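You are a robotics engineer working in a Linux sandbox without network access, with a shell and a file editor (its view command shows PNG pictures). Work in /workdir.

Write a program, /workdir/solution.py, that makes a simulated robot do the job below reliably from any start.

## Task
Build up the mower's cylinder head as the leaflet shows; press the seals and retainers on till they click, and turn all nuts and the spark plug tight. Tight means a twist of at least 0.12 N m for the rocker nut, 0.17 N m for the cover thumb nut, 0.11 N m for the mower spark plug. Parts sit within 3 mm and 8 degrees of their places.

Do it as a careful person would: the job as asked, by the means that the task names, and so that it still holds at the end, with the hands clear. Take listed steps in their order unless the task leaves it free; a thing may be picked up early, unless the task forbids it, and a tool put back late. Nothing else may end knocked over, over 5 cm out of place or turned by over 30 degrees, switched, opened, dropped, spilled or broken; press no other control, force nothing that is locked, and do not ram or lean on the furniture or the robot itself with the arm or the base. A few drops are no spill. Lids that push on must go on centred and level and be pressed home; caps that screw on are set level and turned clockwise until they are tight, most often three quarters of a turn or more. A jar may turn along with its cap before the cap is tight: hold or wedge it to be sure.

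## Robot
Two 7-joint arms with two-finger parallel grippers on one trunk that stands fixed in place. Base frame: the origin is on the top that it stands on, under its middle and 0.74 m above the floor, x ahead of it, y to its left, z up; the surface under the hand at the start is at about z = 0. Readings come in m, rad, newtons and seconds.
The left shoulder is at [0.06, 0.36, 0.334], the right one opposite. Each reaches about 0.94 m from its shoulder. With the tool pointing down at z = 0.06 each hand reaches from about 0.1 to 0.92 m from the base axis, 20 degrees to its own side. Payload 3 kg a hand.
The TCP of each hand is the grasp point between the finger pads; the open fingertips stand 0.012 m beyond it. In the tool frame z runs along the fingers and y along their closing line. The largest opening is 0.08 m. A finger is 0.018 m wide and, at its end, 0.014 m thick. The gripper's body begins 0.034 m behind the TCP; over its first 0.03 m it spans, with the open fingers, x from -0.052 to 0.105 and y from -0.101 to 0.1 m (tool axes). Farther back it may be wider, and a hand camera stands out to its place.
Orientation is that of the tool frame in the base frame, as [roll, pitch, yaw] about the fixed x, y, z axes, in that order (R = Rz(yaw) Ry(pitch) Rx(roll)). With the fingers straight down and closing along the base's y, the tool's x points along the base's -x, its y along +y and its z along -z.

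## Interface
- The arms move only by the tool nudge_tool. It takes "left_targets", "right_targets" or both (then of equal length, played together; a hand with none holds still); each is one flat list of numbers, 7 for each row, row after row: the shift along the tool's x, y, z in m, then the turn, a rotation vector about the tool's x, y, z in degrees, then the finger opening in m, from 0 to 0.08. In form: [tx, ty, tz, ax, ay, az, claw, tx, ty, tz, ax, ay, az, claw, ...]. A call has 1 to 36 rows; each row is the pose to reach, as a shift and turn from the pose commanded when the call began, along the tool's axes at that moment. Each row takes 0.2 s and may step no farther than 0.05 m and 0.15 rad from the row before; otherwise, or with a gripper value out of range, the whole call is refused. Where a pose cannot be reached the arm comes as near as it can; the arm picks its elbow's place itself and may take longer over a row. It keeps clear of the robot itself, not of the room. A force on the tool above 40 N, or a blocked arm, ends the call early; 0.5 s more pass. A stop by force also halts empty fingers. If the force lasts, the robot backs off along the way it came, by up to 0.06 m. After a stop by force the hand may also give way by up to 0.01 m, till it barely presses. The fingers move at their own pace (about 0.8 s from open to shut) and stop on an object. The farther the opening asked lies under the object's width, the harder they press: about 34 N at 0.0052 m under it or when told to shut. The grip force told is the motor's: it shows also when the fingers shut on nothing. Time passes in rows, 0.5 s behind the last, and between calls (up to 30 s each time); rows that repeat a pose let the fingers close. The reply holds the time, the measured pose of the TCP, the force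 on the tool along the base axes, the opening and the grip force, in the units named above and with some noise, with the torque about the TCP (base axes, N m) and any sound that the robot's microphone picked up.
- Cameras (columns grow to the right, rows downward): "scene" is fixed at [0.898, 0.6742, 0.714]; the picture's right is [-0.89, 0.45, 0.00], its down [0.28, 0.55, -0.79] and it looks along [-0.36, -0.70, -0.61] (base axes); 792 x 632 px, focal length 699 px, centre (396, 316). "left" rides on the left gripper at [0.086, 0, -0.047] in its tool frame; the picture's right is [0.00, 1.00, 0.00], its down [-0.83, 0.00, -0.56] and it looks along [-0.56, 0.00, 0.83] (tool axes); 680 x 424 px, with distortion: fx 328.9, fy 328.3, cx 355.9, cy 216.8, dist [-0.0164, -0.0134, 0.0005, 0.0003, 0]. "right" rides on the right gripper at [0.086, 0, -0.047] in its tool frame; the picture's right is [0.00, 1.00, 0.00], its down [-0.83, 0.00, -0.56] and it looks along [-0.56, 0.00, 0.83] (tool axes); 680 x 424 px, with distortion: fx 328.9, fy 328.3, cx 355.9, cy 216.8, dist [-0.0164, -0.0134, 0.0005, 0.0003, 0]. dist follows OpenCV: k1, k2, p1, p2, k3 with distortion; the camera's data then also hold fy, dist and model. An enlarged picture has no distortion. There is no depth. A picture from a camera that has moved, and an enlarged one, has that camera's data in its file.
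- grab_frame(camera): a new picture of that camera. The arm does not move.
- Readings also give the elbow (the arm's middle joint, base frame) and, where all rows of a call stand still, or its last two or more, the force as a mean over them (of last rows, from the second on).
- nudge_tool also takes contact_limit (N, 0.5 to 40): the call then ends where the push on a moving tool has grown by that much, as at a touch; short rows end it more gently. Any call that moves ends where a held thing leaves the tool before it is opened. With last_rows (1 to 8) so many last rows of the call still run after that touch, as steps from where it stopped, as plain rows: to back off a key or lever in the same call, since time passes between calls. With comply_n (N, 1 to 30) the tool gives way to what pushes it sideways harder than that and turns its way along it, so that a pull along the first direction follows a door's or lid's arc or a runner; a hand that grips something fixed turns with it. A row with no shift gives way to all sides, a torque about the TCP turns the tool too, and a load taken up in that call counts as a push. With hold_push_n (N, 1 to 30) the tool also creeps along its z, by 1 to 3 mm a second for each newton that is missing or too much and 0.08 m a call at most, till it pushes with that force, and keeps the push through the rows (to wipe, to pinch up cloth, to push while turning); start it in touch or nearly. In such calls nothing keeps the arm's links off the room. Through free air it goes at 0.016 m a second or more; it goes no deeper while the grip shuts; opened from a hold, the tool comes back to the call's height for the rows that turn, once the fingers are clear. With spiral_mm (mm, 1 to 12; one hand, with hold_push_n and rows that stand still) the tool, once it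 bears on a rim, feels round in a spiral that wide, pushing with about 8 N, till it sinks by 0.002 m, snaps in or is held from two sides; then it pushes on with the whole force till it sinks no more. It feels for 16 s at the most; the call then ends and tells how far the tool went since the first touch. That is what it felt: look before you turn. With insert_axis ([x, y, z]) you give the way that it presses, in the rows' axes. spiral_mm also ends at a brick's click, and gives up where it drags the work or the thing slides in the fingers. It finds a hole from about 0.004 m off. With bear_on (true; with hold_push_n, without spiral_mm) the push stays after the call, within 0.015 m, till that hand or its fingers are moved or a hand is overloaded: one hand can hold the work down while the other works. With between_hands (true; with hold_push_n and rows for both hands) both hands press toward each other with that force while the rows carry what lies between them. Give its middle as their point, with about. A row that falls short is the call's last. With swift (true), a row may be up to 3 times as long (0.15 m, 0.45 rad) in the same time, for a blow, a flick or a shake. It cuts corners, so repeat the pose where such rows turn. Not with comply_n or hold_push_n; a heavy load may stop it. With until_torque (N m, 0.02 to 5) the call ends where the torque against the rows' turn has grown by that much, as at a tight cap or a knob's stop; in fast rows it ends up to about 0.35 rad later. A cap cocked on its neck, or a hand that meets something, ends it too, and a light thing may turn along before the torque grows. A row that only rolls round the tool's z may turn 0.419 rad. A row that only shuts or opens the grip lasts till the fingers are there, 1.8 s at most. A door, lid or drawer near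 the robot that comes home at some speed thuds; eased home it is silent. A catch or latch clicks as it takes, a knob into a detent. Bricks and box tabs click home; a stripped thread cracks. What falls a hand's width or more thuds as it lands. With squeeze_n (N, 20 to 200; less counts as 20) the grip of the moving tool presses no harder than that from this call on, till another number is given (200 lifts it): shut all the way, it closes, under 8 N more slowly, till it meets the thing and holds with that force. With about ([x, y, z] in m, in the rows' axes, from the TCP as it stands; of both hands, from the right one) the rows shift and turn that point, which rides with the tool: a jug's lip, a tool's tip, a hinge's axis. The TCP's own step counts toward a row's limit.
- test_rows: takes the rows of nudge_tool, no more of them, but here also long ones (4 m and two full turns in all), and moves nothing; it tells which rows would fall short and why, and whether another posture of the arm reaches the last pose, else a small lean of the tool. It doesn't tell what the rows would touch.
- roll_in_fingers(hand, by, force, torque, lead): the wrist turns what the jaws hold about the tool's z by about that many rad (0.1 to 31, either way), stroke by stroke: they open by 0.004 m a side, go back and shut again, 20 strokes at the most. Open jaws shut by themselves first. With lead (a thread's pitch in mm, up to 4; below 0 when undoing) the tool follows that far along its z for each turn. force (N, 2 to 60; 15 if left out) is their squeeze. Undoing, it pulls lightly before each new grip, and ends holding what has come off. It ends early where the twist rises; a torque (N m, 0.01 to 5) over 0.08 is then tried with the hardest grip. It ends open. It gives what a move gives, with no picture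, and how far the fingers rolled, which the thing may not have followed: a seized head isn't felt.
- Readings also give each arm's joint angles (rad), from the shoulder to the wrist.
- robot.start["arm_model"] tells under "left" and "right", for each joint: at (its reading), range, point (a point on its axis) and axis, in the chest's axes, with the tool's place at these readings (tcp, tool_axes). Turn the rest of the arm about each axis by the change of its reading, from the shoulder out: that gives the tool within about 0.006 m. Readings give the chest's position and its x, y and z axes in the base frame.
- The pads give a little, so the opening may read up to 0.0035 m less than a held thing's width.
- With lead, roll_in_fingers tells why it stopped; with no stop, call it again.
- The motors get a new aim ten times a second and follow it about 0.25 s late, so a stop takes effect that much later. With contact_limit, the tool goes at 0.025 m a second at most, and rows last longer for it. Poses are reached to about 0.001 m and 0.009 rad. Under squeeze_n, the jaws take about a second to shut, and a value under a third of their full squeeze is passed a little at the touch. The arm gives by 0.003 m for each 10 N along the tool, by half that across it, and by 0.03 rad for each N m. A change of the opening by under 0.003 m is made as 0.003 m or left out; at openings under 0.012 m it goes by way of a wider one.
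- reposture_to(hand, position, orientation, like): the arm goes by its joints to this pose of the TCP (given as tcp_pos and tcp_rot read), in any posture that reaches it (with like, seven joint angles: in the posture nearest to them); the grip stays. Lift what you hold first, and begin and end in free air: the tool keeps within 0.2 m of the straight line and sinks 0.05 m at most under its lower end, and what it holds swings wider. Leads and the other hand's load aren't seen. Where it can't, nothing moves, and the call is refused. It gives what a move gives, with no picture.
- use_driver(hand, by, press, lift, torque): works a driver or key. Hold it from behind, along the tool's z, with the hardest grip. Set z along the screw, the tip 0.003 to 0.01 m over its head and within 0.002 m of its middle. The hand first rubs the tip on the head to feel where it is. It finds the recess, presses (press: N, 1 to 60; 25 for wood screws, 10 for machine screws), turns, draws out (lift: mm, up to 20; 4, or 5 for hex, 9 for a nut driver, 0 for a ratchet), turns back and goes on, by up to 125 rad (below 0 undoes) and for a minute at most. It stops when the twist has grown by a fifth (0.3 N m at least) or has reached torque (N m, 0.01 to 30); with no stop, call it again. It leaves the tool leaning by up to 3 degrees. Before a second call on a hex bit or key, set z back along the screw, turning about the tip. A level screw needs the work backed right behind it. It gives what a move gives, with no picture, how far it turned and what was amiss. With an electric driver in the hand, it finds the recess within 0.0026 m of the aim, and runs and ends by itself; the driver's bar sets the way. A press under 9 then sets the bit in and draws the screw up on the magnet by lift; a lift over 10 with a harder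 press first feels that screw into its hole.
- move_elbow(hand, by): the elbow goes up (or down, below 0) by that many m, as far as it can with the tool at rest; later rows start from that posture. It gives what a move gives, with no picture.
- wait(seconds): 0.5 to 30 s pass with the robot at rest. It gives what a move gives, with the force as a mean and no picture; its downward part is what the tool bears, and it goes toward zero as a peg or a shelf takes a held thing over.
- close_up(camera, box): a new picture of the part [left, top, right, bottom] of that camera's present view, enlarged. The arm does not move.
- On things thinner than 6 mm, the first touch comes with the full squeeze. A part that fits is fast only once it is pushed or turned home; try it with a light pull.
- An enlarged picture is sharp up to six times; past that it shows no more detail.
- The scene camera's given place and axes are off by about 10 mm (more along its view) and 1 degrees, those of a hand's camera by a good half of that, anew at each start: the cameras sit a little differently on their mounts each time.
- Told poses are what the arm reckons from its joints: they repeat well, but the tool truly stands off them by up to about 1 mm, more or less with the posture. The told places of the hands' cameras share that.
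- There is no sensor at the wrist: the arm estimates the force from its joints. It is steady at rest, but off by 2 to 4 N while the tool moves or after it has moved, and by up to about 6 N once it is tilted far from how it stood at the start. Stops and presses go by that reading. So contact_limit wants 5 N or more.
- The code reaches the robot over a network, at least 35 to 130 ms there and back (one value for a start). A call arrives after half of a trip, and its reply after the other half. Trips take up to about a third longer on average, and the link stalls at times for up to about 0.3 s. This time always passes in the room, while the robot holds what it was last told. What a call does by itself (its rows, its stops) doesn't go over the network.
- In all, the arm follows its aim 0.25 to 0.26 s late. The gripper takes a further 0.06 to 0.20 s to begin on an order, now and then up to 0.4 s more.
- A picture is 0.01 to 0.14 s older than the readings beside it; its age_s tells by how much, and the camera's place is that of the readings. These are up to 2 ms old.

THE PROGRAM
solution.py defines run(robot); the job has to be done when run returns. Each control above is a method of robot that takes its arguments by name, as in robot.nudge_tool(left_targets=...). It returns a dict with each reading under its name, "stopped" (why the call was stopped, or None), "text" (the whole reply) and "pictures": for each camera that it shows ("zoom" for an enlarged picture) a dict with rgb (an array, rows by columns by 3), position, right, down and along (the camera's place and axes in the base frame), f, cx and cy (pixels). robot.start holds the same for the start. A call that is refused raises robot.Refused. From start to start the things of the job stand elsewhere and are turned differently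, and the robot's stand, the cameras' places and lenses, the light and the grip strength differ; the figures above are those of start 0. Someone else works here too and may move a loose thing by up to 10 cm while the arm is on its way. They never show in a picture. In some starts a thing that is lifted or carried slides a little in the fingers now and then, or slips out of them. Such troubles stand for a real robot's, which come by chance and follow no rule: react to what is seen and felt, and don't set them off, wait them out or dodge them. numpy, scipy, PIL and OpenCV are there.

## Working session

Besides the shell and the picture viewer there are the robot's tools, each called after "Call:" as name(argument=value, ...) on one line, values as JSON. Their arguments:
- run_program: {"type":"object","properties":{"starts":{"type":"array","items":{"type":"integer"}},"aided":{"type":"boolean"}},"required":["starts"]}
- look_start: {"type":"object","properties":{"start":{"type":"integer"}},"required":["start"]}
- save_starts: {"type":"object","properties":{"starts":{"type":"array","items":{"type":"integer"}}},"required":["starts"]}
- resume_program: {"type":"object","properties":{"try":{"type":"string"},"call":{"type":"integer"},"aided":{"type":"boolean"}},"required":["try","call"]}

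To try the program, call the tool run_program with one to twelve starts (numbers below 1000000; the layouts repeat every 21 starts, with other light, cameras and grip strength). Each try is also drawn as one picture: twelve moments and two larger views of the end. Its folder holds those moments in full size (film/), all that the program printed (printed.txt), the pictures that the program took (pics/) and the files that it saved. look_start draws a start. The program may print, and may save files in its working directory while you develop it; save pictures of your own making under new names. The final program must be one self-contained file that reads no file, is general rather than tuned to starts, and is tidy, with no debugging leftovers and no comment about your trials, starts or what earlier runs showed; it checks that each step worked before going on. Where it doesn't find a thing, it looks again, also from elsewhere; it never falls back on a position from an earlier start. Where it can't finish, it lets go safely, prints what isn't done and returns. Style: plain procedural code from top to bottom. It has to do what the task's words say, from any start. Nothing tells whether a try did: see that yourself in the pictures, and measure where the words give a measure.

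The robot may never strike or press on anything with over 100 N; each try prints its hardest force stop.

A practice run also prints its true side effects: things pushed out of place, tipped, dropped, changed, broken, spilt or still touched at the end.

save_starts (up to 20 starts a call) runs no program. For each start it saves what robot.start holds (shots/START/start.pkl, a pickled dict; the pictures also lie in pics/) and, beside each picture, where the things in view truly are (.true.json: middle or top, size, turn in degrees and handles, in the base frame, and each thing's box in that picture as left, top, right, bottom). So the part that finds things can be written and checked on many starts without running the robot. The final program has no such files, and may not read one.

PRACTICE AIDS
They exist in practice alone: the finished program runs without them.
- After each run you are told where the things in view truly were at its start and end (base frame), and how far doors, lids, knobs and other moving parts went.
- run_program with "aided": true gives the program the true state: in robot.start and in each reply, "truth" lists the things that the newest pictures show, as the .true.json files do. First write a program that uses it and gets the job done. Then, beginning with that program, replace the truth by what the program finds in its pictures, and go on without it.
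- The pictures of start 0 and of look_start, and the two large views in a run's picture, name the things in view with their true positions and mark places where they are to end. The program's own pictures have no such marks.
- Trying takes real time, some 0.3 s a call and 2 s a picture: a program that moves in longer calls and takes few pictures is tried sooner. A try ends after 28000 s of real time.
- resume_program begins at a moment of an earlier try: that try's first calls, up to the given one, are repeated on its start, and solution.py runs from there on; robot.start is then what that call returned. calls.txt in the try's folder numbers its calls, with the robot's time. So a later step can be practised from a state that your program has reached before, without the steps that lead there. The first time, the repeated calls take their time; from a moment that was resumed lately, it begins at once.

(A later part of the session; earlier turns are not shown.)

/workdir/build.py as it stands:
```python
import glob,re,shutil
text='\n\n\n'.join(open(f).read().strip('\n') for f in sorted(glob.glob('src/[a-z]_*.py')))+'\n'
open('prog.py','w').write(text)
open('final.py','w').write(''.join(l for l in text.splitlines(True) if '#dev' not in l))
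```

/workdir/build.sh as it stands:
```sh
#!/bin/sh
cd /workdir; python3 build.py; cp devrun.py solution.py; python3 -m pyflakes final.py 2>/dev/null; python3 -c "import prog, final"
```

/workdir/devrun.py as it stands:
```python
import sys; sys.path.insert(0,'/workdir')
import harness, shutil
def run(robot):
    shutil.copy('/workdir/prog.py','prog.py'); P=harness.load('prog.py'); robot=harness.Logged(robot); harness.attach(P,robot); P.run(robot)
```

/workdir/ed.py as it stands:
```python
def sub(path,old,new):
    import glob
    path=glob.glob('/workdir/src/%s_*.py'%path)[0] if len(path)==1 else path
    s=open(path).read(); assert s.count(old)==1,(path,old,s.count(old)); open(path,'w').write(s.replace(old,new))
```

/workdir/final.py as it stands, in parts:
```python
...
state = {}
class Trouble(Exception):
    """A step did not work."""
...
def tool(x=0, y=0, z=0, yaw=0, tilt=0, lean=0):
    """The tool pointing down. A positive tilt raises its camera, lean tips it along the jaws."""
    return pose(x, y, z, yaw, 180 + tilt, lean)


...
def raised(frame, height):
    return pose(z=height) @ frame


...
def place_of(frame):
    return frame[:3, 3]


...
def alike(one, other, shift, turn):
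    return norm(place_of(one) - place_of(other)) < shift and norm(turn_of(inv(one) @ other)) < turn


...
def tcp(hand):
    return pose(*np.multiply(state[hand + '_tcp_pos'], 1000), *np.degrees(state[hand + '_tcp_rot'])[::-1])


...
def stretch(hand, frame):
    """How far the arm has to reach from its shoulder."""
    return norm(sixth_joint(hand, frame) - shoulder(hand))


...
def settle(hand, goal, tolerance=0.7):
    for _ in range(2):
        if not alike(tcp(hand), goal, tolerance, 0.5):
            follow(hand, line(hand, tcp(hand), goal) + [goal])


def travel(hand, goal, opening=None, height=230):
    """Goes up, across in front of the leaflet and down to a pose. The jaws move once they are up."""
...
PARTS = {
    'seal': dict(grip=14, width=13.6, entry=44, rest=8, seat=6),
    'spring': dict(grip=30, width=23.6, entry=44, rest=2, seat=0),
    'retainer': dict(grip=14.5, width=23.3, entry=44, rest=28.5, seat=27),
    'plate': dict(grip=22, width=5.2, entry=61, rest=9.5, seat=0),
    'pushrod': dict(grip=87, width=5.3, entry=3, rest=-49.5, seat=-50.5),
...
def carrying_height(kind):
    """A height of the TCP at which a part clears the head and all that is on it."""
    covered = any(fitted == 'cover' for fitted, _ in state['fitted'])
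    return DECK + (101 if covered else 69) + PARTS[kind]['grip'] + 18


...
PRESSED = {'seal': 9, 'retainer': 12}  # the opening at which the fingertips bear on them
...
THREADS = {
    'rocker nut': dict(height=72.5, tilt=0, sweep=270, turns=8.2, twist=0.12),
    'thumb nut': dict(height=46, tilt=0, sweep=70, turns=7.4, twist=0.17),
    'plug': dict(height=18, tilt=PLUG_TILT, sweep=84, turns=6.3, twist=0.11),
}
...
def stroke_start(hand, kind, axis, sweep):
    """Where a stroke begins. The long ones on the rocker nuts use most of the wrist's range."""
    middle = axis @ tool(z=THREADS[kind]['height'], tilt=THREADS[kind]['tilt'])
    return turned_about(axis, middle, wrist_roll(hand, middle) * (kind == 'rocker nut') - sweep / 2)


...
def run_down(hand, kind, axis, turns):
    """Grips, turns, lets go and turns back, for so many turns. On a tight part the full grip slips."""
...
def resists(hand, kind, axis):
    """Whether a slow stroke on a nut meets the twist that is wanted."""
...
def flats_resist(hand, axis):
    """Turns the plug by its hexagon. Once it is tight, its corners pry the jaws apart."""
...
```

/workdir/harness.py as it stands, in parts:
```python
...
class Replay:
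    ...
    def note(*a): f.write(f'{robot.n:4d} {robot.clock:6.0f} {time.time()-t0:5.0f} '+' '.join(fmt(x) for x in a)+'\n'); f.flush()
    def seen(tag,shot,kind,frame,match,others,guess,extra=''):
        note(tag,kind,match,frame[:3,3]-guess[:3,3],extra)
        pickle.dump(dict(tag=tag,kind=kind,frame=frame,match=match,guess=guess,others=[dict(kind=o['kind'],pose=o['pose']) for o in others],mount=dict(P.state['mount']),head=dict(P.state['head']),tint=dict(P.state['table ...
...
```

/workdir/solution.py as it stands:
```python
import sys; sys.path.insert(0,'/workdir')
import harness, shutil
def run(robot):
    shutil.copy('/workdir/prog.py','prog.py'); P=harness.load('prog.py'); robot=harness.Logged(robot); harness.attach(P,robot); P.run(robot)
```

```bash
cd /workdir; cp -r src src_v4; cat ed.py; ls src; cat > e1.py <<'E'
from ed import sub
sub('a_geometry','''SETBACKS = (Trouble,''','''class Missing(Trouble):
    """A part is nowhere to be seen."""


SETBACKS = (Trouble,''')
sub('f_fetch','''def within_reach(hand, thing):
    return stretch(hand, tool(*place_of(thing['pose']) + [0, 0, PARTS[thing['kind']]['grip']])) < 690''',
'''def within_reach(hand, thing, spare=0):
    return stretch(hand, tool(*place_of(thing['pose']) + [0, 0, PARTS[thing['kind']]['grip']])) < 690 - spare''')
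sub('f_fetch','or not within_reach(next_hand, thing)','or not within_reach(next_hand, thing, 20)')
sub('f_fetch',"raise Trouble('no %s is to be found' % kind)","raise Missing('no %s is to be found' % kind)")
sub('b_motion','''def park(hand):''','''def wound_up(hand):
    """Whether the shoulder has turned nearly as far as it goes."""
    return abs(state[hand + '_joint angles'][0]) > 2.4


def park(hand):''')
sub('g_fit','''        travel(hand, raised(hover, 10) @ inv(state['load']['held']), height=carrying_height(kind))
        state['offered'] = True
''','''        above = raised(hover, 10) @ inv(state['load']['held'])
        travel(hand, above, height=carrying_height(kind))
        if wound_up(hand):
            note('UNWIND', state[hand + '_joint angles'])  #dev
            park(hand)
            travel(hand, above, height=carrying_height(kind) + 20)
        state['offered'] = True
''')
sub('g_fit','''    left, stops = int(np.ceil(turns * 360 / sweep)), 0
''','''    start, left, stops = stroke_start(hand, kind, axis, sweep), int(np.ceil(turns * 360 / sweep)), 0
''')
sub('g_fit','''        settle(hand, stroke_start(hand, kind, axis, sweep), 1.2)
        count =''','''        settle(hand, start, 1.2)
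        if not alike(tcp(hand), start, 3.5, 5):
            park(hand)
            raise Trouble('the %s arm is too cramped to turn the %s' % (hand, kind))
        count =''')
sub('g_fit','''    if not any(flats_resist(hand, axis) if kind == 'plug' else resists(hand, kind, axis) for _ in range(8)):
        raise Trouble('the %s does not come tight' % kind)
    if kind != 'plug':
        run_down(hand, kind, axis, 0.5)
''','''    if kind == 'plug':
        if not any(flats_resist(hand, axis) for _ in range(8)):
            raise Trouble('the plug does not come tight')
        return
    for _ in range(2):
        if not any(resists(hand, kind, axis) for _ in range(8)):
            raise Trouble('the %s does not come tight' % kind)
        run_down(hand, kind, axis, 0.5)
''')
sub('g_fit','''    found, fast = None, False
    for attempt in range(10):
''','''    found, fast, searches = None, False, 0
    for attempt in range(10):
''')
sub('g_fit','''            fast = state['clicked'] or kind not in PRESSED and kind not in THREADS
''','''            searches += isinstance(trouble, Missing)
            if searches == 3:
                raise
            fast = state['clicked'] or kind not in PRESSED and kind not in THREADS
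''')
E
python3 e1.py && ./build.sh && grep -n "def settle" -A5 final.py
```

```text
def sub(path,old,new):
    import glob
    path=glob.glob('/workdir/src/%s_*.py'%path)[0] if len(path)==1 else path
    s=open(path).read(); assert s.count(old)==1,(path,old,s.count(old)); open(path,'w').write(s.replace(old,new))
a_geometry.py
b_motion.py
c_vision.py
d_survey.py
e_fallen.py
f_fetch.py
g_fit.pyTraceback (most recent call last):
  File "/workdir/e1.py", line 2, in <module>
    sub('a_geometry','''SETBACKS = (Trouble,''','''class Missing(Trouble):
    ~~~^^^^^^^^^^^^^^^^^^^^^^^^^^^^^^^^^^^^^^^^^^^^^^^^^^^^^^^^^^^^^^^^^^^
        """A part is nowhere to be seen."""
        ^^^^^^^^^^^^^^^^^^^^^^^^^^^^^^^^^^^
    
    
    
    
    SETBACKS = (Trouble,''')
    ^^^^^^^^^^^^^^^^^^^^^^^^
  File "/workdir/ed.py", line 4, in sub
    s=open(path).read(); assert s.count(old)==1,(path,old,s.count(old)); open(path,'w').write(s.replace(old,new))
      ~~~~^^^^^^
FileNotFoundError: [Errno 2] No such file or directory: 'a_geometry'
```

```bash
cd /workdir; cat src/c_vision*; cat devrun.py | head -120
```

```text
# ---------------------------------------------------------------- pictures and outlines

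def camera_pose(shot):
    frame = np.eye(4)
    frame[:3, :3] = Rotation.from_matrix(np.array([shot['right'], shot['down'], shot['along']]).T).as_matrix()
    frame[:3, 3] = np.multiply(shot['position'], 1000)
    return frame


def eye_of(shot):
    return shot['tool'] @ state['mount'][shot['hand']]


def project(shot, points, eye=None):
    """The pixels at which a picture shows points."""
    seen = apply(inv(eye_of(shot) if eye is None else eye), points)
    x, y = seen[..., 0] / np.maximum(seen[..., 2], 1), seen[..., 1] / np.maximum(seen[..., 2], 1)
    k1, k2, p1, p2, k3 = shot.get('dist', np.zeros(5))
    r = np.minimum(x * x + y * y, 2)
    gain = 1 + r * (k1 + r * (k2 + r * k3))
    x, y = x * gain + 2 * p1 * x * y + p2 * (r + 2 * x * x), y * gain + p1 * (r + 2 * y * y) + 2 * p2 * x * y
    return np.stack([shot['f'] * x + shot['cx'], shot.get('fy', shot['f']) * y + shot['cy']], -1) - 0.5


def picture(hand, points=None):
    """A picture from a hand's camera, enlarged so that the points fill it if there are any."""
    if points is None:
        shot = act('grab_frame', camera=hand)['pictures'][hand]
    else:
        lens = dict(state['lens'][hand], hand=hand, tool=tcp(hand))
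        size = np.array(lens['rgb'].shape[1::-1], float)
        seen = np.clip(project(lens, points), 0, size)
        half = size / 2 * np.clip(((seen.max(0) - seen.min(0)) / size).max(), 1 / 6, 1)
        middle = np.clip((seen.max(0) + seen.min(0)) / 2, half, size - half)
        corners = np.clip([middle - half, middle + half], 0, size)
        shot = act('close_up', camera=hand, box=corners.ravel().tolist())['pictures']['zoom']
    shot = dict(shot, hand=hand, wide=points is None, opening=width(hand),
                tool=camera_pose(shot) @ inv(state['told mount'][hand]))
    shot['call'] = state['robot'].n  #dev
    shot['smooth'] = cv2.GaussianBlur(shot['rgb'].astype(np.float32), (0, 0), 1.0)
    return shot


def around(kind, frame, margin):
    """The corners of a box round a thing."""
    pieces = solids(SHAPES[kind])
    points = np.vstack([piece['points'] for piece in pieces])
    low = [*points.min(0), min(piece['bottom'] for piece in pieces)]
    high = [*points.max(0), max(piece['top'] for piece in pieces)]
    ends = zip(np.subtract(low, margin), np.add(high, margin))
    return apply(frame, np.stack(np.meshgrid(*ends), -1).reshape(-1, 3))


def outline(shot, kind, frame, others=()):
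    """The edges of a thing that a picture should show: points, directions and weights in its frame."""
    eye = place_of(eye_of(shot))
    local = apply(inv(frame), eye)
    found = []
    for piece in SHAPES[kind]:
        points, normals, edges = piece['points'], piece['normals'], piece['edges']
        facing = ((local[:2] - points) * normals).sum(1)
        near = facing > 0
        along = at_height(normals[:, ::-1] * [-1, 1], 0)
        length = norm(np.roll(points, 1, 0) - np.roll(points, -1, 0), axis=1) / 2
        above = local[2] > piece['top']
        if edges in ('hole', 'pit'):
            rim = np.where(near[:, None], at_height(points, piece['top']),
                           at_height(piece['far_points'], piece['far_top']))
            face_on = (local[2] - piece['top']) / norm(local) * (1 if edges == 'hole' else -1)
            found.append((rim, along, 2 * length * (face_on > 0.15), at_height(points, piece['top'])))
            continue
        if frame[2, 2] < 0.3 and edges != 'none' and kind not in ('plate', 'plug'):
            edges = 'outline'
        top, bottom = piece['top'] - piece['bevel'], piece['bottom']
        if edges in ('outline', 'top'):
            shown = (near != above) | (above and edges == 'top' and not piece['bevel'])
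            found.append((at_height(points, top), along, length * shown, at_height(points, piece['top'])))
        if edges == 'outline':
            rim = at_height(points, bottom)
            found.append((rim, along, length * (near != (local[2] < bottom)), rim))
        if edges in ('outline', 'sides') and top - bottom > 4:
            count = int((top - bottom) // 2)
            for i in np.flatnonzero(near != np.roll(near, 1)):
                graze = points[i if abs(facing[i]) < abs(facing[i - 1]) else i - 1]
                wall = at_height(np.tile(graze, (count, 1)), np.linspace(bottom + 1, top - 1, count))
                slant = norm(local[:2] - graze) / norm(local - wall[0])
                found.append((wall, np.tile([0, 0, 1], (count, 1)), np.full(count, 2 * slant), wall))
    points, along, weights, tests = (np.concatenate(column) for column in zip(*found))
    keep = weights > 0
    points, along, weights, tests = points[keep], along[keep], weights[keep], apply(frame, tests[keep])
    pixels = project(shot, apply(frame, points))
    keep = (pixels > 4).all(1) & (pixels < np.array(shot['rgb'].shape[1::-1]) - 5).all(1)
    blockers = [(SHAPES[kind], frame), (fingers(shot['opening']), shot['tool'])]
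    for shape, where in blockers + [(SHAPES[thing['kind']], thing['pose']) for thing in others]:
        keep[keep] = ~hidden(tests[keep], eye, shape, where)
    return points[keep], along[keep], weights[keep]


def drawn(shot, frame, points, along):
    """Where outline points lie in a picture, and the normals of the outline there."""
    pixels = project(shot, apply(frame, points))
    tangent = project(shot, apply(frame, points + 0.1 * along)) - pixels
    return pixels, tangent[:, ::-1] * [1, -1] / (norm(tangent, axis=1, keepdims=True) + 1e-9)


def edge_field(shot):
    """For each pixel the doubled direction of its edge, as a complex number no longer than one."""
    if 'field' not in shot:
        across, down = (cv2.Sobel(shot['smooth'], cv2.CV_32F, *axis) / 8 for axis in ((1, 0), (0, 1)))
        slope = across + 1j * down
        power = (np.abs(slope) ** 2).sum(2)
        shot['grain'] = float(np.sqrt(np.median(power)))
        damping = np.sqrt(power) * 5 + (2 * shot['grain'] + 0.7) ** 2
        shot['field'] = ((slope ** 2).sum(2) / (power + damping)).astype(np.complex64)
    return shot['field']


def edge_scores(shot, pixels, normals, weights, span):
    """How well an outline lies on edges, for each shift in the picture up to span."""
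    span = int(span)
    field = np.pad(edge_field(shot), span)
    score = np.zeros((2 * span + 1,) * 2, np.float32)
    wanted = (normals[:, 0] - 1j * normals[:, 1]) ** 2 * weights / (weights.sum() + 1e-9)
    for (u, v), direction in zip(pixels.round().astype(int), wanted.astype(np.complex64)):
        score += (field[v:v + 2 * span + 1, u:u + 2 * span + 1] * direction).real
    return cv2.GaussianBlur(score, (0, 0), 0.8)


def peak(scores):
    """The best shift in a table of scores, and its score."""
    v, u = np.unravel_index(scores.argmax(), scores.shape)
    return np.array([u, v]) - len(scores) // 2, scores[v, u]


def nearest_edges(shot, pixels, normals, reach):
    """The distance along each normal to the edge that suits best, and how far that can be trusted."""
    edge_field(shot)
    steps = np.arange(-reach - 2, reach + 2.01, 0.5)
    profile = 0
    for aside in (-1.5, 0, 1.5):
        spots = ((pixels + aside * normals[:, ::-1] * [-1, 1])[:, None] + steps[:, None] * normals[:, None])
        profile = profile + cv2.remap(shot['smooth'], spots.astype(np.float32), None, cv2.INTER_LINEAR,
                                      borderMode=cv2.BORDER_REPLICATE) / 3
    slope, steps = norm(profile[:, 4:] - profile[:, :-4], axis=2) / 2, steps[2:-2]
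    crest = np.pad((slope[:, 1:-1] >= slope[:, :-2]) & (slope[:, 1:-1] > slope[:, 2:]), ((0, 0), (1, 1)))
    best = np.clip((slope * crest * np.exp(-0.5 * (steps / reach) ** 2)).argmax(1), 1, len(steps) - 2)
    rows = np.arange(len(best))
    before, top, after = (slope[rows, best + k] for k in (-1, 0, 1))
    offsets = steps[best] + 0.25 * np.clip((before - after) / np.minimum(before - 2 * top + after, -1e-6), -1, 1)
    return offsets, np.clip(top / (shot['grain'] + 0.5) - 1, 0, 1) * crest[rows, best]


def pixel_scale(shot, frame):
    """Pixels for each mm at a pose."""
    return shot['f'] / max(apply(inv(eye_of(shot)), place_of(frame))[2], 30)


def shifted(shot, frame, shift):
    """A pose moved on the level by as much as a shift in a picture."""
    pixels = project(shot, place_of(frame) + np.eye(3) * [1, 1, 0])
    return pose(*np.linalg.solve((pixels[:2] - pixels[2]).T, shift)) @ frame


def middle_of(kind, frame):
    """Level axes through the middle of a thing, with x along its own."""
    return pose(*around(kind, frame, 0).mean(0), np.degrees(np.arctan2(frame[1, 0], frame[0, 0])))


def fit(shots, kind, guess, spread, search=0, pivot=None, others=(), mount_spread=(0,) * 6):
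    """Lays a thing's outline on the edges in the pictures. Gives its pose and the share that is matched.

    spread is the doubt about the guess along and about the axes of pivot, search the distance
    within which the outline is first looked for. With mount_spread the camera is fitted as well.
    """
    hand = shots[0]['hand']
    pivot = guess if pivot is None else pivot
    body, mount = inv(pivot) @ guess, state['mount'][hand]
    spread = np.array([*spread, *mount_spread], float)
    free = np.flatnonzero(spread)
    change = np.zeros(12)
    frame, match = guess, 0.0
    for round_number, reach in enumerate((8, 6, 4, 3, 2.5, 2.5)):
        slopes, misses, trusts, matched, total = [], [], [], 0, 0
        for shot in shots:
            points, along, weights = outline(shot, kind, frame, others)
            if len(points) < 6:
                continue
            pixels, normals = drawn(shot, frame, points, along)
            shift = np.zeros(2)
            if search and round_number == 0:
                span = min(search * pixel_scale(shot, frame), 110) + 2
                shift = peak(edge_scores(shot, pixels, normals, weights, span))[0]
            offsets, trust = nearest_edges(shot, pixels + shift, normals, reach)
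            columns = []
            for index in free:
                probe = change + 0.01 * (np.arange(12) == index)
                eye = shot['tool'] @ mount @ small(probe[6:])
                moved = project(shot, apply(pivot @ small(probe) @ body, points), eye)
                columns.append(((moved - pixels) * normals).sum(1) / 0.01 * spread[index])
            slopes.append(np.stack(columns, 1))
            misses.append(offsets + normals @ shift)
            trusts.append(trust * weights * 30 / weights.sum())
            aligned = (edge_field(shot)[tuple(pixels.round().astype(int)[:, ::-1].T)]
                       * (normals[:, 0] - 1j * normals[:, 1]) ** 2).real > 0.08
            matched += (weights * aligned * (trust > 0) * (np.abs(offsets) < 2)).sum()
            total += weights.sum()
        if not slopes:
            return guess, 0.0
        slopes, misses, trusts = np.vstack(slopes), np.concatenate(misses), np.concatenate(trusts)
        step = np.zeros(len(free))
        widest = max(reach / 2, np.abs(misses).mean())
        for softness in np.geomspace(widest, max(0.7, reach / 6), 8):
            weighted = slopes.T * trusts / (1 + ((misses - slopes @ step) / softness) ** 2)
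            pull = weighted @ misses - change[free] / spread[free]
            step = np.linalg.solve(weighted @ slopes + np.eye(len(free)), pull)
        change[free] += step * spread[free]
        frame, match = pivot @ small(change) @ body, matched / total
        state['mount'][hand] = mount @ small(change[6:])
    return frame, match


def best_yaw(shot, kind, frame, turns, search):
    """The pose among some turns about the vertical whose outline lies best on edges."""
    scores = []
    for turn in turns:
        turned = pose(*place_of(frame), turn) @ pose(*-place_of(frame)) @ frame
        points, along, weights = outline(shot, kind, turned)
        score = edge_scores(shot, *drawn(shot, turned, points, along), weights, search * pixel_scale(shot, frame)).max()
        scores.append((score, turn, turned))
    return max(scores, key=lambda entry: entry[:2])[2]


import sys; sys.path.insert(0,'/workdir')
import harness, shutil
def run(robot):
    shutil.copy('/workdir/prog.py','prog.py'); P=harness.load('prog.py'); robot=harness.Logged(robot); harness.attach(P,robot); P.run(robot)
```

```bash
cd /workdir; sed -i "s/sub('a_geometry'/sub('a'/; s/sub('f_fetch'/sub('f'/; s/sub('b_motion'/sub('b'/; s/sub('g_fit'/sub('g'/" e1.py; python3 e1.py && ./build.sh && diff -r src_v4 src; cat mock.py | head -60
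```

```text
diff -r src_v4/a_geometry.py src/a_geometry.py
34a35,38
> class Missing(Trouble):
>     """A part is nowhere to be seen."""
> 
> 
diff -r src_v4/b_motion.py src/b_motion.py
156a157,161
> def wound_up(hand):
>     """Whether the shoulder has turned nearly as far as it goes."""
>     return abs(state[hand + '_joint angles'][0]) > 2.4
> 
> 
diff -r src_v4/f_fetch.py src/f_fetch.py
121,122c121,122
< def within_reach(hand, thing):
<     return stretch(hand, tool(*place_of(thing['pose']) + [0, 0, PARTS[thing['kind']]['grip']])) < 690
---
> def within_reach(hand, thing, spare=0):
>     return stretch(hand, tool(*place_of(thing['pose']) + [0, 0, PARTS[thing['kind']]['grip']])) < 690 - spare
287c287
<                     or not within_reach(next_hand, thing)
---
>                     or not within_reach(next_hand, thing, 20)
432c432
<     raise Trouble('no %s is to be found' % kind)
---
>     raise Missing('no %s is to be found' % kind)
diff -r src_v4/g_fit.py src/g_fit.py
35c35,40
<         travel(hand, raised(hover, 10) @ inv(state['load']['held']), height=carrying_height(kind))
---
>         above = raised(hover, 10) @ inv(state['load']['held'])
>         travel(hand, above, height=carrying_height(kind))
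>         if wound_up(hand):
>             note('UNWIND', state[hand + '_joint angles'])  #dev
>             park(hand)
>             travel(hand, above, height=carrying_height(kind) + 20)
111c116
<     left, stops = int(np.ceil(turns * 360 / sweep)), 0
---
>     start, left, stops = stroke_start(hand, kind, axis, sweep), int(np.ceil(turns * 360 / sweep)), 0
115c120,123
<         settle(hand, stroke_start(hand, kind, axis, sweep), 1.2)
---
>         settle(hand, start, 1.2)
>         if not alike(tcp(hand), start, 3.5, 5):
>             park(hand)
>             raise Trouble('the %s arm is too cramped to turn the %s' % (hand, kind))
161,163c169,175
<     if not any(flats_resist(hand, axis) if kind == 'plug' else resists(hand, kind, axis) for _ in range(8)):
<         raise Trouble('the %s does not come tight' % kind)
<     if kind != 'plug':
---
>     if kind == 'plug':
>         if not any(flats_resist(hand, axis) for _ in range(8)):
>             raise Trouble('the plug does not come tight')
>         return
>     for _ in range(2):
>         if not any(resists(hand, kind, axis) for _ in range(8)):
>             raise Trouble('the %s does not come tight' % kind)
262c274
<     found, fast = None, False
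---
>     found, fast, searches = None, False, 0
274a287,289
>             searches += isinstance(trouble, Missing)
>             if searches == 3:
>                 raise
"""dry run without vision: kinematic mock, truth layouts"""
import harness,pickle,json,glob,sys,numpy as np,time,traceback
from numpy.linalg import inv,norm
from scipy.spatial.transform import Rotation as Rot
def layout(P,s):
    T={}
    for f in glob.glob(f'shots/{s}/pics/*.true.json'):
        for t in json.load(open(f))['things']: T[(t['name'],*t['centre'][:2])]=t
    return list(T.values())
class Mock:
    class Refused(Exception): pass
    def __init__(s,P,start): s.P=P; s.start=start; s.n=0; s.clock=0; s.T={h:P.pose(*np.multiply(start[h+'_tcp_pos'],1000),*np.degrees(start[h+'_tcp_rot'])[::-1]) for h in P.HANDS}; s.w={h:80 for h in P.HANDS}; s.kind=None; s.low=[]
    def truth(s,*a): return ''
    spin=truth
    def reply(s,**k):
        r=dict(stopped=None,heard='snap' if s.kind in('seal','retainer') and round(s.asked*1000) in (9,12) else None); r.update(k)
        for h in s.T: r.update({h+'_tcp_pos':s.T[h][:3,3]/1000,h+'_tcp_rot':Rot.from_matrix(s.T[h][:3,:3]).as_euler('xyz'),h+'_gripper_width':s.w[h]/1000,h+'_ft_force':[0,0,0],h+'_moment':[0,0,.2*(s.asked==0)],h+'_grasp_force':0})
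        return r
    asked=1
    def wait(s,seconds): s.clock+=seconds; return s.reply()
    def nudge_tool(s,**k):
        P=s.P; s.n+=1; stop=None
        for h in P.HANDS:
            if h+'_targets' not in k: continue
            R=np.reshape(k[h+'_targets'],(-1,7)); assert len(R)<=36,len(R); T0=s.T[h]; last=np.eye(4); s.clock+=.6+.2*len(R)
            for r in R:
                M=P.small([*r[:3]*1000,*r[3:6]]); d=inv(last)@M; a=P.turn_of(d); last=M
                assert norm(d[:3,3])<=50 and norm(a)<=(24.006 if norm(a[:2])<1e-6 else 8.59),(d[:3,3],a); assert 0<=r[6]<=.08
                s.T[h]=T0@M; s.asked=r[6]; s.w[h]=r[6]*1000 or P.PARTS[s.kind]['width']
                if abs(P.wrist_roll(h,s.T[h]))>166: s.low.append(('roll',s.kind,round(P.wrist_roll(h,s.T[h]))))
                if P.stretch(h,s.T[h])>703 or P.stretch(h,s.T[h])<222: s.low.append(('stretch',s.kind,round(P.stretch(h,s.T[h]))))
                if h in P.state['head'] and s.T[h][2,3]<300:
                    O=[o for o in P.obstacles(h) if not(o['kind']==s.kind and norm(o['pose'][:2,3]-s.T[h][:2,3])<70) and o['kind']!='board']
                    g=P.clearance(P.apply(s.T[h],np.vstack([P.skin(P.fingers(s.w[h]),8),P.PALM[::3]])),O) if s.check else 9
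                    if s.check and P.clearance(P.wrist_points(h,s.T[h]),O)<3: s.low.append(('WRIST',s.kind,tuple((s.T[h][:3,3]/10).round()*10)))
                    if g<.5: s.low.append(('hit',s.kind,tuple((s.T[h][:3,3]/10).round()*10)))
            if 'until_torque' in k: stop='torque'
            if len(R)==3 and abs(np.linalg.norm(R[0][:3])-.004)<1e-6: s.T[h]=T0
            if s.kind=='plug' and s.T[h][2,3]<82 and s.asked==0 and s.T[h][0,3]>500: s.w[h]=20.5+s.n%3
        return s.reply(stopped=stop)
def go(s,verbose=False,check=False):
    P=harness.load(); S=P.state; start=pickle.load(open(f'shots/{s}/start.pkl','rb')); m=Mock(P,start); m.check=check; ev=[]
    P.note=lambda *a: (print(m.n,round(m.clock),*[harness.fmt(x) for x in a]) if verbose else None, ev.append(a) if a[0] in('make room','put down','TROUBLE') else 0, setattr(m,'kind',a[1]) if a[0] in('make room','plan') else 0); P.seen=lambda *a:0
    K={v:k for k,v in harness.NAMES.items()}; L=layout(P,s)
    def survey():
        g=[t for t in L if t['name']=='cork gasket'][0]; hy=HEADY[s]
        for h in P.HANDS: S['head'][h]=P.pose(415,hy,85)
        S['fixed'].append(dict(kind='leaflet',pose=P.pose(290,-50,0,0,63)))
        for t in L:
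            k=K.get(t['name']); c=np.array(t['centre'])*1000
            if k in P.LOOKS:
                f=P.pose(c[0],c[1],P.LOOKS[k][1],t['yaw']-(0 if k=='rocker' else 90)); th=dict(kind=k,pose=f,sure=.9); S['things']+=[th]+P.belongings(th)
        R=sorted([np.array(t['centre'])*1000 for t in L if t['name']=='pushrod'],key=lambda c:c[1]); d=(R[1]-R[0])/norm(R[1]-R[0]); c=R[0]+49.5*d
        th=dict(kind='rack',pose=P.pose(c[0],c[1],0,np.degrees(np.arctan2(-d[0],d[1]))),sure=.9); S['things']+=[th]+P.belongings(th)
        S['things'].append(dict(kind='thumb nut',pose=P.pose(600,hy-110,0),sure=.9))
    P.survey=survey; P.scan=lambda s:0; P.picture=lambda h,p=None:dict(tool=P.tcp(h),hand=h); P.fit=lambda shots,kind,g,*a,**k:(g,.9); P.in_view=lambda *a:True; P.painted=lambda *a:1; P.raise_elbow=lambda h:0
    P.look_again=lambda h,t:(t.update(shot=0,spread=0),t)[1]
    if 'w' in sys.argv[1]: P.WRIST=P.WRIST[:1]*0
    m.grab_frame=lambda camera:m.reply()
    t=time.process_time(); P.run(m); print(s,'calls',m.n,'clock',round(m.clock),'cpu',round(time.process_time()-t),[' '.join(harness.fmt(x) for x in e[1:3]) for e in ev],[(a,b,*np.ravel(c).astype(int).tolist()) for a,b,c in sorted(set(m.low)) if not(a=='hit' and abs(c[1]-HEADY[s])<95 and c[2]>100)][:8])
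```

```bash
cd /workdir; python3 mock.py c 0 1 2>&1 | tail -5 | cut -c1-300; cat solution.py
```

```text
The cylinder head is built up.
0 calls 391 clock 972 cpu 26 [] []
The cylinder head is built up.
1 calls 400 clock 978 cpu 28 ['cover right', 'cover [605.0 -385.0 0.0]'] []
import sys; sys.path.insert(0,'/workdir')
import harness, shutil
def run(robot):
    shutil.copy('/workdir/prog.py','prog.py'); P=harness.load('prog.py'); robot=harness.Logged(robot); harness.attach(P,robot); P.run(robot)
```

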